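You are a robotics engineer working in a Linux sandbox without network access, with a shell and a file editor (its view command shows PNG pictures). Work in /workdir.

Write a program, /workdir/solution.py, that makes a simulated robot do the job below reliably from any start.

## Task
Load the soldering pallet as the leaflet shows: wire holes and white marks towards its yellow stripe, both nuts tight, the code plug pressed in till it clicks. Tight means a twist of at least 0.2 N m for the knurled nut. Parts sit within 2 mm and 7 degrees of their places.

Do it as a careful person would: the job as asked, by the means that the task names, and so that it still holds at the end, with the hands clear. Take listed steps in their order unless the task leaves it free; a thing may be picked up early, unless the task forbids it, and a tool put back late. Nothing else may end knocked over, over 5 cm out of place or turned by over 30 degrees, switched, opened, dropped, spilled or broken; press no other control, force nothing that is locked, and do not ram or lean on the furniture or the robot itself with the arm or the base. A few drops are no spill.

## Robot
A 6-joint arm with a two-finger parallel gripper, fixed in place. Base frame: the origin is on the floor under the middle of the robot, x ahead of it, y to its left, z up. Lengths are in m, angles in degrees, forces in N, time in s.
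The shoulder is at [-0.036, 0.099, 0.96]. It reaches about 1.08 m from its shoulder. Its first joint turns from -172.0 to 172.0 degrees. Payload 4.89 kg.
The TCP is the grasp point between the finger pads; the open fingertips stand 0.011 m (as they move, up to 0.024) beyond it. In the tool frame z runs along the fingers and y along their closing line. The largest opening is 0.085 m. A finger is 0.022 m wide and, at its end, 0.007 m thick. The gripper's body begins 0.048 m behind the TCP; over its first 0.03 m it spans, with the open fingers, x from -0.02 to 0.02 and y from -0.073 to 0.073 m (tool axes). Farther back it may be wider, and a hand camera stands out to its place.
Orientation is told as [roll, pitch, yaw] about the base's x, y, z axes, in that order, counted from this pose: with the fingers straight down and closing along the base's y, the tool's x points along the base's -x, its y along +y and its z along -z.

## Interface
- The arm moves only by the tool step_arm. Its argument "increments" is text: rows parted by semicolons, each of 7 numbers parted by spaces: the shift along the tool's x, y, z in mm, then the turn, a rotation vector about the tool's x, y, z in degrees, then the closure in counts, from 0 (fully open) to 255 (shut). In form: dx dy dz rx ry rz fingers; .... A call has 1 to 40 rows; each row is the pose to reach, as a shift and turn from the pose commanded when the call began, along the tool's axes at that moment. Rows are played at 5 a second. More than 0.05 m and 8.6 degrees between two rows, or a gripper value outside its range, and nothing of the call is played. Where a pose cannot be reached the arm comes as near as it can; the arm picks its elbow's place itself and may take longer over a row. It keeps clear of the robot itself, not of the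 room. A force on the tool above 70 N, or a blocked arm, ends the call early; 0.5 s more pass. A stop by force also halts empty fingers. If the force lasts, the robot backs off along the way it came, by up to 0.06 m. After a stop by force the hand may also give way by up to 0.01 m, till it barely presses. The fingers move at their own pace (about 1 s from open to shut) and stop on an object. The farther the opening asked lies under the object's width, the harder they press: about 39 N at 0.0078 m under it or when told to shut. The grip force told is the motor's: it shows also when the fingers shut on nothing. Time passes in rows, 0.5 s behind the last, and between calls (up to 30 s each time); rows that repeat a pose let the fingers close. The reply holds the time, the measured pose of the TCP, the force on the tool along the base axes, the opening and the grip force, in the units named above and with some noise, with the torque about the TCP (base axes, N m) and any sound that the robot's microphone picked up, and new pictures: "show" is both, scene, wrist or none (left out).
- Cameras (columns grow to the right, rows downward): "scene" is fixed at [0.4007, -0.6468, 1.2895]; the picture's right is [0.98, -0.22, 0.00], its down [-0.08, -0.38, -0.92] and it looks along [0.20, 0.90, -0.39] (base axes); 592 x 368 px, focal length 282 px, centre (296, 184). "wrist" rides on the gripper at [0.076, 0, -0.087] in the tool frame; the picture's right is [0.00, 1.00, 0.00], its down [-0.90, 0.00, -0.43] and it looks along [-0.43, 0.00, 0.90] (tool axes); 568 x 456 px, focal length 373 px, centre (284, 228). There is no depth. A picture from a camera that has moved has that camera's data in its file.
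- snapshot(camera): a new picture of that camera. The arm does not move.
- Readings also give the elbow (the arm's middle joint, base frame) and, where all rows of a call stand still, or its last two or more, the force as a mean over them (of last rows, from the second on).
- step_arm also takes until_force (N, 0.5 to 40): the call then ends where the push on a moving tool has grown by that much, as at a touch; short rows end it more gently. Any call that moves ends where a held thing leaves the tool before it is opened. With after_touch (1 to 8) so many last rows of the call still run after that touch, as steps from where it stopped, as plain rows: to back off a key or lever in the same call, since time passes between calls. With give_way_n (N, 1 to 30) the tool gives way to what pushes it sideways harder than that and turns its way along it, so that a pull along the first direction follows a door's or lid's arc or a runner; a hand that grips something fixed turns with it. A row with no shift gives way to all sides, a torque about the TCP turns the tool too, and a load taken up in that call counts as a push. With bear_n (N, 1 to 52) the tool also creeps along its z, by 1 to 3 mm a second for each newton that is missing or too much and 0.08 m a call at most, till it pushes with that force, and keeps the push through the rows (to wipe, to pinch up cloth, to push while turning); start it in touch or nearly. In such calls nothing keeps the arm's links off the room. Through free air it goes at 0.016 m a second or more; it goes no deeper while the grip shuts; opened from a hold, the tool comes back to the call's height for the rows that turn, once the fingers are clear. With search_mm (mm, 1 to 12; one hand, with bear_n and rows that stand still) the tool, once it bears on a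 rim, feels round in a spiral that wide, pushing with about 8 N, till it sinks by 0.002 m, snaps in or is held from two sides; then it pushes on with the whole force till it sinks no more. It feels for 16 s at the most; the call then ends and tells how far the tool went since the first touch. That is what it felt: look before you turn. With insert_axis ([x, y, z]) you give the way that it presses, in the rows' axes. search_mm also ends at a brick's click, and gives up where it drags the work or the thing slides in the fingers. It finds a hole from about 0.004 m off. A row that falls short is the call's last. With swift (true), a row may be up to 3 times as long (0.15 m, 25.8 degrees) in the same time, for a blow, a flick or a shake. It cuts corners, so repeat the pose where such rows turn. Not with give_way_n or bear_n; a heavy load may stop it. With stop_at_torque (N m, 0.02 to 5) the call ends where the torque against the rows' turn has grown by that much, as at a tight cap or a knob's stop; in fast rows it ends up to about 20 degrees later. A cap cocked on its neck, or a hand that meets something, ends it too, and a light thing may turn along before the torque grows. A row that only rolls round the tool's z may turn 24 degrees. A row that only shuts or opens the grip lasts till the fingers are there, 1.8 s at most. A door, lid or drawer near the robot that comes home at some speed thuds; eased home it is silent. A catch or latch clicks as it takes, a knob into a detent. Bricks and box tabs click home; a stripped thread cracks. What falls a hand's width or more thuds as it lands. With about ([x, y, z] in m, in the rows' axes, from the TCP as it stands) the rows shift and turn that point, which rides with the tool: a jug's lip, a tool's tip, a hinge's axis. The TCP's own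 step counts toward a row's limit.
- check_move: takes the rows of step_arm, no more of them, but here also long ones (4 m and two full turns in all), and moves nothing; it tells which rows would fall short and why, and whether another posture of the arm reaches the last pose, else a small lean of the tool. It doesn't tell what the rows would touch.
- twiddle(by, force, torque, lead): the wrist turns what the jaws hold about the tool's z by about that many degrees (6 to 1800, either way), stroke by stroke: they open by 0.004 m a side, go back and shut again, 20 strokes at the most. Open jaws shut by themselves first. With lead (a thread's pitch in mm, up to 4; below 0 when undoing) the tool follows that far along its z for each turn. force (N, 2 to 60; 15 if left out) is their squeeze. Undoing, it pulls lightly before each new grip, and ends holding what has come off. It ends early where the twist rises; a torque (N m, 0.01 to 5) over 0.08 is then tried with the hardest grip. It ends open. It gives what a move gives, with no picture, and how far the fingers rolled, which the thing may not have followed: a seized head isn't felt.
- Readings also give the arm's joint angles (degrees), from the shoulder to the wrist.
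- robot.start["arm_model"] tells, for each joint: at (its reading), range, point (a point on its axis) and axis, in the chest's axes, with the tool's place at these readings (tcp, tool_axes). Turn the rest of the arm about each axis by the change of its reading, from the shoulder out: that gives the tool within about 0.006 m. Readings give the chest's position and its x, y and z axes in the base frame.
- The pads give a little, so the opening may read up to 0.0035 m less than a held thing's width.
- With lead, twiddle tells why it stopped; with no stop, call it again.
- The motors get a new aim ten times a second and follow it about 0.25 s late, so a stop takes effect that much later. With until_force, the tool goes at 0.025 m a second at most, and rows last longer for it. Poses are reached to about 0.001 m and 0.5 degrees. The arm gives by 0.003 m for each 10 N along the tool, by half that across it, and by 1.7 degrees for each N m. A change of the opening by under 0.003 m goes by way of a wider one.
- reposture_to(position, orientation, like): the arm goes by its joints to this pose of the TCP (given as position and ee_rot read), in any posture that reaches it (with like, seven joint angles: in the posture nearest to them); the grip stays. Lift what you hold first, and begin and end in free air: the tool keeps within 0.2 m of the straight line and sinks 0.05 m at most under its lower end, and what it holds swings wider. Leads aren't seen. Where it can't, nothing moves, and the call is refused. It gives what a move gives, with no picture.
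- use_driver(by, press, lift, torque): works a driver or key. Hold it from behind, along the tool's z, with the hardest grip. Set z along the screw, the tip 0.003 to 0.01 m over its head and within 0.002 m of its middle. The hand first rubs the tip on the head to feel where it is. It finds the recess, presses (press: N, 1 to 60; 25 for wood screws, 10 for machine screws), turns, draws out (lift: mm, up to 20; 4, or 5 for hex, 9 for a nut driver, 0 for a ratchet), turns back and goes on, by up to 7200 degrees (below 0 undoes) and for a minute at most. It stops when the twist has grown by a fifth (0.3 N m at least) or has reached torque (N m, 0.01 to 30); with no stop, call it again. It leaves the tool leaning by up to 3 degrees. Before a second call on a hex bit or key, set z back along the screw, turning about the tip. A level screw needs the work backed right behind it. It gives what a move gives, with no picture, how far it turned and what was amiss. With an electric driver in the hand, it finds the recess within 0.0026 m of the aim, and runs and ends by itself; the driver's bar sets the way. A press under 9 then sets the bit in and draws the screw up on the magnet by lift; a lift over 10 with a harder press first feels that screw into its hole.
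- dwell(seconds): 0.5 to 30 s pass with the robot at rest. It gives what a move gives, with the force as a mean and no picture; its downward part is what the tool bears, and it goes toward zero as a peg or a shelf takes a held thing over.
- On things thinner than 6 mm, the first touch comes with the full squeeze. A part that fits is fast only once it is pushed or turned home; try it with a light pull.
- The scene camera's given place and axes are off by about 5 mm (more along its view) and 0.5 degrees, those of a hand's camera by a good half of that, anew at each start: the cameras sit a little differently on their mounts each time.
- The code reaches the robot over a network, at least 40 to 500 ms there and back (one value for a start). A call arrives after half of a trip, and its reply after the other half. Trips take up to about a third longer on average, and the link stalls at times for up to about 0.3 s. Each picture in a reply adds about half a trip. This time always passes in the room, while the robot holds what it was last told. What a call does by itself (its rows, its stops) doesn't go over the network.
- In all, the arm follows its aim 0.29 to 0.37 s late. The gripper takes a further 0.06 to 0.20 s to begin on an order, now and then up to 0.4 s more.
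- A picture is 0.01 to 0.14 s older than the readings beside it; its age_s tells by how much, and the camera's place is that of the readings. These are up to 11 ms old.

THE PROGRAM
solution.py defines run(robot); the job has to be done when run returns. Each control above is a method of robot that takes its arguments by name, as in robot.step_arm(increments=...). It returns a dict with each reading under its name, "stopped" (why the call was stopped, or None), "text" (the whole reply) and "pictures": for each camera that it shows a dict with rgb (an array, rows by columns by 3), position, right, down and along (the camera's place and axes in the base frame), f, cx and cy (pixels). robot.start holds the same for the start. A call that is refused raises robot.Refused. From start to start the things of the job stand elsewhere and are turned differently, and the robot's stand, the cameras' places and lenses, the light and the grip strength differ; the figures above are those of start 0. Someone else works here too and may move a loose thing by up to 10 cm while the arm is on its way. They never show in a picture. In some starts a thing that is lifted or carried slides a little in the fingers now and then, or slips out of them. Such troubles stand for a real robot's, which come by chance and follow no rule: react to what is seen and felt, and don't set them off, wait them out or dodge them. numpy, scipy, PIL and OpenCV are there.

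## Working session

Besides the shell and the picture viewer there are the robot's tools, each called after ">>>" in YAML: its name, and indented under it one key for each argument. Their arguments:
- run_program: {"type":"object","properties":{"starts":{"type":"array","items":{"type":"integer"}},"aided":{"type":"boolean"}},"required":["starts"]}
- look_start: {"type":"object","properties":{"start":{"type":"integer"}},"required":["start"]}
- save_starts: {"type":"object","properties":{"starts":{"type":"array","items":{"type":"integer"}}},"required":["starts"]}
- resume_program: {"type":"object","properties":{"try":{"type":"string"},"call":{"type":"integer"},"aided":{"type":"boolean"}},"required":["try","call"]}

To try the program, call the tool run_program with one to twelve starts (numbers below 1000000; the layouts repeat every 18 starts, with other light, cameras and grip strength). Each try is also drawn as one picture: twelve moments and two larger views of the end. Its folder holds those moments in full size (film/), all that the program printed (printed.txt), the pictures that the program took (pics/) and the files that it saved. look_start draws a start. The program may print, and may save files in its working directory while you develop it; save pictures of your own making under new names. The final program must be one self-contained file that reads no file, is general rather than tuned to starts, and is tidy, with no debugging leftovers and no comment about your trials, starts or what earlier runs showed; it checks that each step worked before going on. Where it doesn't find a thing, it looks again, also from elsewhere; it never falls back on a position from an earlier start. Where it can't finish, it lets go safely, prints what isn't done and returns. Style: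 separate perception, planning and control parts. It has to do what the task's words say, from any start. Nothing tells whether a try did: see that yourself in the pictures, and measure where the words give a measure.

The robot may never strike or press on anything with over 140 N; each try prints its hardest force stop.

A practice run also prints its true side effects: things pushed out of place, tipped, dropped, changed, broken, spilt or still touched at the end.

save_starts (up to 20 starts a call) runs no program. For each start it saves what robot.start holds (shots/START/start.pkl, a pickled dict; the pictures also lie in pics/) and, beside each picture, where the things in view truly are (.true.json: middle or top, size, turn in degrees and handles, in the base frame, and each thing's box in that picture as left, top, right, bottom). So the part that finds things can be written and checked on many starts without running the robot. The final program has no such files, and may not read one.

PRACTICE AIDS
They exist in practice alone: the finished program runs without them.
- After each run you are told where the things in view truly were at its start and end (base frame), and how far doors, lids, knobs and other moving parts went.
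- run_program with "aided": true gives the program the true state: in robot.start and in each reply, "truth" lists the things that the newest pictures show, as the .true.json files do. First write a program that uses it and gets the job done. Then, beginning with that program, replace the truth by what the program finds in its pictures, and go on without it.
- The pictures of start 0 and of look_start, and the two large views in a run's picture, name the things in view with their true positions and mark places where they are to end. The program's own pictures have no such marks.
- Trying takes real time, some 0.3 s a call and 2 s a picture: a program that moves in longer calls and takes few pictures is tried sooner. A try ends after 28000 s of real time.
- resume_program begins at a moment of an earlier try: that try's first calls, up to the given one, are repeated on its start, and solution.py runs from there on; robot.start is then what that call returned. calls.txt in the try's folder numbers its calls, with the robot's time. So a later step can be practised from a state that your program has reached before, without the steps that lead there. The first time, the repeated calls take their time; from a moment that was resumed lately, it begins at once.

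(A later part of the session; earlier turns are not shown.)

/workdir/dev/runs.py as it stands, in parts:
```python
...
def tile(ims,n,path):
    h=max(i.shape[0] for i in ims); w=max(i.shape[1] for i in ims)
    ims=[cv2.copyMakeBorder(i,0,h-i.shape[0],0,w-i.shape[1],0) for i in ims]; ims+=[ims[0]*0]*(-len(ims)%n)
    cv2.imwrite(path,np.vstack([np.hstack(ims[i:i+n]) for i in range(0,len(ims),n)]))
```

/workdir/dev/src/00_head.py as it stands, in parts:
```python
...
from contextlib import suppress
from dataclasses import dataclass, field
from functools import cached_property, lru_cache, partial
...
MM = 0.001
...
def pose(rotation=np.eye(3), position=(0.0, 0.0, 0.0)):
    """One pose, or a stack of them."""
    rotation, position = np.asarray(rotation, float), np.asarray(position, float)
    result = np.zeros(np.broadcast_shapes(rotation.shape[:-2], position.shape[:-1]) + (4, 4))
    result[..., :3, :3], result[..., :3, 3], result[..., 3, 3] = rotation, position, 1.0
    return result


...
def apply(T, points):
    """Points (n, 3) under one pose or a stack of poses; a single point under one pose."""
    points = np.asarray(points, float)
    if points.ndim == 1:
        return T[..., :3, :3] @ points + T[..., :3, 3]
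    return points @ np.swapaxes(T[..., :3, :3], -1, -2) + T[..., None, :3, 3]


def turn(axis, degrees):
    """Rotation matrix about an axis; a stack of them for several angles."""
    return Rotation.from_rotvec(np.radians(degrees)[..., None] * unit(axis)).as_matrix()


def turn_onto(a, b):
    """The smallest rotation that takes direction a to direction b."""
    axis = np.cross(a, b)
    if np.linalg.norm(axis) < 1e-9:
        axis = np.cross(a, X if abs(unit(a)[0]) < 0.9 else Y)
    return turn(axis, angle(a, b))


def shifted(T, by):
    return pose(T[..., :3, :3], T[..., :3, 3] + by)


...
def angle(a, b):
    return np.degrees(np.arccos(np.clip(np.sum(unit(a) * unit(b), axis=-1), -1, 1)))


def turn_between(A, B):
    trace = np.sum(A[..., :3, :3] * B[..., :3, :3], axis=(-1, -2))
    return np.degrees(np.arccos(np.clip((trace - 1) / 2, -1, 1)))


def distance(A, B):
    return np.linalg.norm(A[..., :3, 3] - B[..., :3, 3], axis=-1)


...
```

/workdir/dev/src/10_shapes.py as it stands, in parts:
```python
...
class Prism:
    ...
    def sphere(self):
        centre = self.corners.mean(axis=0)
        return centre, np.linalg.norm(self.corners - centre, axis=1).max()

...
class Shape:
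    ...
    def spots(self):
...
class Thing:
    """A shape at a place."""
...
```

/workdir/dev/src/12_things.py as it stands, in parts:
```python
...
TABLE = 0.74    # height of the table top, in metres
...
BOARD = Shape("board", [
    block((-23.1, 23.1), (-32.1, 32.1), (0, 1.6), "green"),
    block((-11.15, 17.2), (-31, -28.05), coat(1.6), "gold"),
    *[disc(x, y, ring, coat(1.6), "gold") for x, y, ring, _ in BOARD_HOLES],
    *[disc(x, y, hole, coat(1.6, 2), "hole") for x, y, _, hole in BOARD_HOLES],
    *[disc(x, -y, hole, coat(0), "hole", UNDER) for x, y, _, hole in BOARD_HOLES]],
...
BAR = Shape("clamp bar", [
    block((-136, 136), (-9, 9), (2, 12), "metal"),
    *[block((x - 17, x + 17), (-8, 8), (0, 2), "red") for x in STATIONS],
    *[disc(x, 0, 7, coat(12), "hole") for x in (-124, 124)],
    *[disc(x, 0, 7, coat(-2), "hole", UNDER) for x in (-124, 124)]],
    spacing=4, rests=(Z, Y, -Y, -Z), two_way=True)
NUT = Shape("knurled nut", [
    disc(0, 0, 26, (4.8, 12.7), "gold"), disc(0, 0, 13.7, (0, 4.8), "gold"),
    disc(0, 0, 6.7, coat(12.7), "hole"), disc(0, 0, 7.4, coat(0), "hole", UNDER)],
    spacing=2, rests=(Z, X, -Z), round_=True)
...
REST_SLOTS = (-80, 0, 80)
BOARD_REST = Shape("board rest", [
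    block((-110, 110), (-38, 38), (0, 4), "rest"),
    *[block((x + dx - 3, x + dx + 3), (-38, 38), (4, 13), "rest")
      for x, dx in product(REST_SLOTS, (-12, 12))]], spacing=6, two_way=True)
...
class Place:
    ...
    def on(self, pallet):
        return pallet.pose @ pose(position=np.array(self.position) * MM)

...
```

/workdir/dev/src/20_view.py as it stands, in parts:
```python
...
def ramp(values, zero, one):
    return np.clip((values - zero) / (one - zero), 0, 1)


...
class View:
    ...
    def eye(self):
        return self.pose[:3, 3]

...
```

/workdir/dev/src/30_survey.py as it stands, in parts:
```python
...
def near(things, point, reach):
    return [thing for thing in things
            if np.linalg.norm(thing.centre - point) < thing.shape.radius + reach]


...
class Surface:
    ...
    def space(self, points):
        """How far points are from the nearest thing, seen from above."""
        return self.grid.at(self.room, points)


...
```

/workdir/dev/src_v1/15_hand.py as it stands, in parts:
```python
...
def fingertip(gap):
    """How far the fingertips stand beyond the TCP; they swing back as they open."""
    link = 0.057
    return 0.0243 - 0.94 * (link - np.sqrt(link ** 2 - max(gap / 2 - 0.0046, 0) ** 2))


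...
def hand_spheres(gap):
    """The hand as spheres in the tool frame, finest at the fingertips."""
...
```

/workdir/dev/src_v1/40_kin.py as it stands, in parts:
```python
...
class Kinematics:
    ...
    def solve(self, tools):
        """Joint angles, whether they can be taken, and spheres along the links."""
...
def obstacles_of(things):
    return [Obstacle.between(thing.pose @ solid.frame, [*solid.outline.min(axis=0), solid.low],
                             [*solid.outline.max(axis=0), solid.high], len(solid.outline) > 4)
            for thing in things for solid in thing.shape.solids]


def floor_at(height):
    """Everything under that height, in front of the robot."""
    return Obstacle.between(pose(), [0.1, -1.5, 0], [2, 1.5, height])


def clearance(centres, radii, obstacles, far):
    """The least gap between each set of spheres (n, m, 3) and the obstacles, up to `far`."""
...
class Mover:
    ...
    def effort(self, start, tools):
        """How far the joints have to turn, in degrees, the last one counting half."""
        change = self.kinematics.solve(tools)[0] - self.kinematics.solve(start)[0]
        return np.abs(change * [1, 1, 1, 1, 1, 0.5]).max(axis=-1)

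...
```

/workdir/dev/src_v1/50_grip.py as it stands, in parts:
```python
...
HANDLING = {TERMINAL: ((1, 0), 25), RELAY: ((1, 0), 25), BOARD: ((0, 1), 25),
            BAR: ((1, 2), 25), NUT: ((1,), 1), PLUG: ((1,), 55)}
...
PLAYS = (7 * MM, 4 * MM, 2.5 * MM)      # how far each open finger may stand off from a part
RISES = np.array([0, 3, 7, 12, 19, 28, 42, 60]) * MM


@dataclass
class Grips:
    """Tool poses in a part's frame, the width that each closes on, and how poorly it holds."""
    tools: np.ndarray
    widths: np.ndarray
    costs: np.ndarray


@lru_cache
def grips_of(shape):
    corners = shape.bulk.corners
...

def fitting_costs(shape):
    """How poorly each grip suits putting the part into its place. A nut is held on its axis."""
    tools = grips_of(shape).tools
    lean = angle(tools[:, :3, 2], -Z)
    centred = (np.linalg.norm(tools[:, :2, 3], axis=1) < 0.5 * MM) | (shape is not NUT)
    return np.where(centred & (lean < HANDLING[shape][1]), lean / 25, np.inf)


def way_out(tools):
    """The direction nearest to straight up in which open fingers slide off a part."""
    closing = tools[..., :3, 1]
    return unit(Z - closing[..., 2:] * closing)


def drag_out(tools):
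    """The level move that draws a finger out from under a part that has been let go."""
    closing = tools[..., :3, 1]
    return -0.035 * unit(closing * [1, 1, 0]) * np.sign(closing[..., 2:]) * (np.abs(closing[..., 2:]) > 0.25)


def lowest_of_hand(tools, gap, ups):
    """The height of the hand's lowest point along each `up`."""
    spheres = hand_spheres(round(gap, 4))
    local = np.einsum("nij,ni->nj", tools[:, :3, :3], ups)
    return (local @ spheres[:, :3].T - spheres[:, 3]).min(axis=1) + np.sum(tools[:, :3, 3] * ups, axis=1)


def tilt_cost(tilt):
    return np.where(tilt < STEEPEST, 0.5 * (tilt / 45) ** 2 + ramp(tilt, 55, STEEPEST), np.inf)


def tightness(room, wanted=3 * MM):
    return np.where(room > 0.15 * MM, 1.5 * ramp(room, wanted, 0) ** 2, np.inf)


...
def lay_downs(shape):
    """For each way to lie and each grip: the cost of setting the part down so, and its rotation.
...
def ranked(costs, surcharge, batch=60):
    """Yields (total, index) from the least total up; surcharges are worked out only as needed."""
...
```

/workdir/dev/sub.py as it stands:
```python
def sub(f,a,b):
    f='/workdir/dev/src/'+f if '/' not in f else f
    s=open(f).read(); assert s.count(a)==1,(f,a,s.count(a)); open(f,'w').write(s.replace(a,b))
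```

```bash
cd /workdir/dev
cat > tmp.py <<'E'
from sub import sub
f='50_grip.py'
sub(f,'''RISES = np.array([0, 3, 7, 12, 19, 28, 42, 60]) * MM


@dataclass
class Grips:
    """Tool poses in a part's frame, the width that each closes on, and how poorly it holds."""
    tools: np.ndarray
    widths: np.ndarray
    costs: np.ndarray
''','''RISES = np.array([0, 3, 7, 12, 19, 28, 42, 60]) * MM
WOUND_BACK = -150.0         # the last joint's angle before a nut's first turn


@dataclass
class Grips:
    """Tool poses in a part's frame, the width that each closes on, and how poorly it holds."""
    tools: np.ndarray
    widths: np.ndarray
    costs: np.ndarray
    skims: np.ndarray       # whether the fingertips close along the surface under the part
''')
s=open('src/'+f).read()
a=s.index('@lru_cache\ndef grips_of'); b=s.index('def fitting_costs')
s=s[:a]+'''def pinches(shape, index, rotation):
    """Yields the ways to pinch a part across one of its axes, with the tool turned so.

    Each is the fingertips' place, the share of the part's side that they hold, and a cost."""
    size = np.ptp(shape.bulk.corners, axis=0)
    face, margin = np.minimum(size, 0.07), 2 * MM if shape is BOARD else 1.5 * MM
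    face[[0, index] if shape.round else index] = 0
    counts = np.clip(np.ceil(face / (0.4 * MM)), 1, 30)
    contacts = np.stack(np.meshgrid(*[(np.arange(n) - (n - 1) / 2) * side / n
                                      for side, n in zip(face, counts)]), axis=-1).reshape(-1, 3)
    across, _, along = (contacts @ rotation).T
    tips = np.r_[np.arange(along.max(), along.min() + margin, -max(MM, np.ptp(along) / 16)),
                 along.max() + np.array([0.4, 1, 2, 3, 4.5]) * MM]
    for tip, aside in product(tips, np.array([0, -4, 4, -8, 8]) * MM * max(1, face.max() / 0.05)):
        held = (np.abs(across - aside) < 0.011 - margin) & (np.abs(tip - along - 0.019) < 0.019 - margin)
        if held.sum() > 2 and tip - along.min() < (0.2 if shape is BAR else 0.05):
            off_centre = np.linalg.norm(contacts[held, :2].mean(axis=0)) / (0.012 + 0.1 * face.max())
            place = shape.bulk.sphere[0] + rotation @ [aside, 0, tip]
            place[index] = shape.middle[index]
            yield place, held.mean(), (off_centre ** 2 + 12 * abs(aside)
                                       + 0.3 * ramp(tip - along.min(), 0.008, 0.0))


@lru_cache
def grips_of(shape):
    found, indices = [], HANDLING[shape][0]
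    for index, side, tilt in product(indices, (1,) if shape.round else (1, -1), np.arange(0, 360, 7.5)):
        closing, width = side * np.eye(3)[index], (shape.high - shape.low)[index]
        forward = turn(closing, tilt) @ (-Y if index == 2 else -Z)
        rotation = np.column_stack([np.cross(closing, forward), closing, forward])
        ways = [(*way, False) for way in pinches(shape, index, rotation)]
        if shape is BOARD and tilt % 180 == 0:
            ways.append((shape.middle + 0.4 * MM * forward, 0.1, 1.0, True))
        found += [(pose(rotation, tip - fingertip(width) * forward), width, share,
                   cost + 0.4 * (index != indices[0]), skims) for tip, share, cost, skims in ways]
    tools, widths, shares, costs, skims = map(np.array, zip(*found))
    return Grips(tools, widths, costs - 0.8 * np.log(shares / shares.max()), skims)


'''+s[b:]
a=s.index('def lowest_of_hand'); b=s.index('def tilt_cost')
s=s[:a]+'''def lowest_of_hand(tools, gap, ups=Z):
    """The height of the hand's lowest point at each tool pose, along `ups`."""
    spheres = hand_spheres(round(gap, 4))
    local = np.sum(tools[:, :3, :3] * ups[..., None], axis=1)
    lowest = [(some @ spheres[:, :3].T - spheres[:, 3]).min(axis=1)
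              for some in np.array_split(local, 1 + len(local) // 500)]
    return np.concatenate(lowest) + np.sum(tools[:, :3, 3] * ups, axis=1)


'''+s[b:]
a=s.index('@dataclass\nclass Plan:')
s=s[:a]+'''def spots_for(shape, up, surfaces):
    """The poses with that direction up that are free on the surfaces, and the room to spare."""
    turns = pose(turn(Z, np.arange(0.0, 360, 15)) @ turn_onto(up, Z)) @ pose(position=-shape.middle)
    turns[:, 2, 3] -= apply(turns[0], shape.corners)[:, 2].min()
    along = np.linspace(-1, 1, 21) * shape.high[0] if shape is BAR else np.zeros(1)
    needed = (shape.high[1] if shape is BAR else shape.radius) + 0.006 + 0.012 * (np.abs(along) < 0.02)
    ends, spare = [], []
    for surface, T in product(surfaces, turns):
        poses = shifted(T, surface.spots)
        room = (surface.space(apply(poses, shape.middle + np.outer(along, X))) - needed).min(axis=1)
        ends.append(poses[room > 0])
        spare.append(room[room > 0])
    return np.concatenate(ends), np.concatenate(spare)


def slots_for(up, things):
    """The poses of a level board on free rails of the board rest, and the room to spare."""
    turns = pose(turn(Z, np.array([0.0, 180.0])) @ turn_onto(up, Z), BOARD.middle)
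    ends = np.reshape([thing.pose @ shifted(turns, [x * MM, 0, BOARD_REST.high[2]])
                       for thing, x in product(things, REST_SLOTS) if thing.shape is BOARD_REST],
                      (-1, 4, 4)) @ pose(position=-BOARD.middle)
    others = obstacles_of([thing for thing in things if thing.shape is not BOARD_REST])
    spare = clearance(apply(ends, BOARD.spots.points), 0.0, others, 0.03) - 4 * MM
    return ends[spare > 0], spare[spare > 0]


@dataclass
class Plan:
    """How a part is picked up, and where it is let go."""
    cost: float
    start: np.ndarray           # the part's pose now
    grip: np.ndarray            # the tool's pose in the part's frame
    width: float
    skims: bool
    play: float                 # how far the fingers stand off before they close
    end: np.ndarray = None      # the part's pose when it is let go
    end_play: float = PLAYS[0]
    pallet: np.ndarray = None   # the pallet's pose, if the part is let go in its place


class Planner:
    """Chooses grips, and places to set parts down, among the things on the table."""

    def __init__(self, mover, fixed):
        self.mover, self.fixed = mover, fixed
        self.failures = []      # tool poses at which picking up went wrong

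    def access(self, tools, widths, things, part=None, plays=PLAYS):
        """The cost of getting the fingers in and out at these poses, and the play to do it with."""
        costs, chosen = np.full(len(tools), np.inf), np.zeros(len(tools))
        around, own = obstacles_of(things) + self.fixed, obstacles_of([part] if part else [])
        for width in np.unique(widths):
            floor = lowest_of_hand(tools, width)
            mine = np.flatnonzero((widths == width) & (floor > TABLE))
            shut = self.mover.room(tools[mine], width, around + [floor_at(TABLE - 0.005)], far=0.006)
            mine, shut = mine[shut > 0], shut[shut > 0]
            paths = shifted(tools[mine, None], RISES[:, None] * way_out(tools[mine])[:, None])
            for play in plays if len(mine) else ():
                room = self.mover.room(paths, width + 2 * play, around + own, far=0.006)
                room = room.reshape(len(mine), -1).min(axis=1)
                lowest = np.minimum(floor[mine], lowest_of_hand(tools[mine], width + 2 * play))
                cost = (tightness(lowest - TABLE) + tightness(np.minimum(room, shut))
                        + 0.3 * ramp(room, 0.006, 0.003) + 10 * (plays[0] - play))
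                better = cost < costs[mine]
                costs[mine[better]], chosen[mine[better]] = cost[better], play
        return costs, chosen

    def _bad_memories(self, tools):
        """For each tool pose, how often picking up went wrong at much the same pose."""
        return sum((distance(tools, T) < 8 * MM) & (angle(tools[:, :3, 2], T[:3, 2]) < 12)
                   & (np.abs(tools[:, :3, 1] @ T[:3, 1]) > 0.93) for T in self.failures)

    def _pickups(self, part, things, grip_costs, grip_surcharge=np.zeros_like):
        """Yields the grip's index and the plan of each way to pick a part up, the best first."""
        grips, T = grips_of(part.shape), part.pose
        if part.shape.round:
            T = T @ pose(turn(Z, np.degrees(np.arctan2(T[2, 1], T[2, 0]))))
        starts, usable = T @ part.shape.twins, np.flatnonzero(np.isfinite(grip_costs))
        tools = (starts[:, None] @ grips.tools[usable]).reshape(-1, 4, 4)
        index, plays = np.tile(usable, len(starts)), np.zeros(len(tools))
        joints, reachable, _ = self.mover.kinematics.solve(tools)
        costs = (grips.costs[index] + grip_costs[index] + tilt_cost(angle(tools[:, :3, 2], -Z))
                 + 0.1 * (joints[:, 5] / 180) ** 2 + 1.5 * self._bad_memories(tools)
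                 + np.where(reachable, 0, np.inf))

        def surcharge(some):
            cost = grip_surcharge(index[some]).astype(float)
            open_ = some[np.isfinite(cost)]
            extra, plays[open_] = self.access(tools[open_], grips.widths[index[open_]], things, part)
            cost[np.isfinite(cost)] += extra
            return cost

        for cost, n in ranked(costs, surcharge):
            i = index[n]
            yield i, Plan(cost, starts[n // len(usable)], grips.tools[i], grips.widths[i],
                          grips.skims[i], plays[n])

    def direct(self, part, place, pallet, things):
        """A plan that takes the part straight to its place, or None."""
        grips, goal = grips_of(part.shape), place.on(pallet)
        ends = goal @ part.shape.twins[::2 if part.shape.round else 1]
        around, arrivals = near(things, goal[:3, 3], 0.25), {}
        best_roll, weight = (WOUND_BACK, 3.0) if part.shape is NUT else (0.0, 0.2)

        def arrival(indices):
            new = np.setdiff1d(indices, list(arrivals)).astype(int)
            tools = (ends[:, None] @ grips.tools[new]).reshape(-1, 4, 4)
            costs, plays = self.access(tools, np.tile(grips.widths[new], len(ends)), around,
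                                       plays=PLAYS[1:])
            costs += weight * ((self.mover.kinematics.solve(tools)[0][:, 5] - best_roll) / 180) ** 2
            for column, i in enumerate(new):
                row = costs[column::len(new)].argmin()
                arrivals[i] = costs[column::len(new)][row], ends[row], plays[column::len(new)][row]
            return np.array([arrivals[i][0] for i in indices])

        for i, plan in self._pickups(part, things, fitting_costs(part.shape), arrival):
            return replace(plan, end=arrivals[i][1], end_play=arrivals[i][2], pallet=pallet.pose)
        return None

    def around_nut(self, nut, things):
        """A plan that grips a nut where it is, so as to turn it; or None."""
        return next((plan for _, plan in self._pickups(nut, things, fitting_costs(NUT))), None)

    def aside(self, part, things, surfaces):
        """A plan that sets the part down on a free surface, as upright as it can; or None."""
        options = lay_downs(part.shape)
        costs = np.array([cost + angle(up, Z) / 12 for up, cost, _ in options])
        tried = []
        for i, plan in self._pickups(part, things, costs.min(axis=0)):
            if any(turn_between(plan.grip, other) < 1 for other in tried):
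                continue
            tried.append(plan.grip)
            up = options[costs[:, i].argmin()][2][i]
            berth = self.berth(Thing(part.shape, plan.start), plan.grip, plan.width, up, things, surfaces)
            if berth:
                return replace(plan, end=berth[0], end_play=berth[1])
            if len(tried) > 12:
                break
        return None

    def berth(self, part, grip, width, up, things, surfaces):
        """A free place for a part that is let go with that direction up: its pose and the play.

        A level board goes on the board rest if it can, as it is easier to grip there."""
        choose = partial(self._best_berth, part, grip, width, things)
        level = part.shape is BOARD and abs(up[2]) > 0.999
        return level and choose(*slots_for(up, things)) or choose(*spots_for(part.shape, up, surfaces))

    def _best_berth(self, part, grip, width, things, ends, spare):
        if not len(ends):
            return None
        tools = ends @ grip
        joints, reachable, _ = self.mover.kinematics.solve(tools)
        far = np.linalg.norm((ends[:, :3, 3] - self.mover.kinematics.shoulder)[:, :2], axis=1)
        costs = (2 * ramp(spare, 0.025, 0) ** 2 + 2 * distance(ends, part.pose)
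                 + 2 * ramp(far, 0.8, 0.95) + 0.5 * ramp(np.abs(joints[:, 4] - 90), 40, 70)
                 + self.mover.effort(part.pose @ grip, tools) / 300 + np.where(reachable, 0, np.inf))
        costs[np.argsort(costs)[1500:]] = np.inf
        plays, drags = np.zeros(len(ends)), drag_out(tools)
        room = lowest_of_hand(tools[:1], width)[0] - apply(ends[0], part.shape.corners)[:, 2].min()
        least = tightness(room) if room > MM else 0.0

        def surcharge(some):
            access = partial(self.access, widths=np.full(len(some), width), things=things,
                             plays=PLAYS[-1:] if drags.any() else PLAYS)
            cost, plays[some] = access(tools[some])
            for share in (0.5, 1.0) if drags.any() else ():
                cost = np.maximum(cost, access(shifted(tools[some], share * drags[some]))[0])
            return cost - least

        return next(((ends[i], plays[i]) for _, i in ranked(costs, surcharge)), None)


'''
open('src/'+f,'w').write(s)
sub('00_head.py','from dataclasses import dataclass, field','from dataclasses import dataclass, field, replace')
E
python3 tmp.py; cat sub.py
```

```text
def sub(f,a,b):
    f='/workdir/dev/src/'+f if '/' not in f else f
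    s=open(f).read(); assert s.count(a)==1,(f,a,s.count(a)); open(f,'w').write(s.replace(a,b))
```

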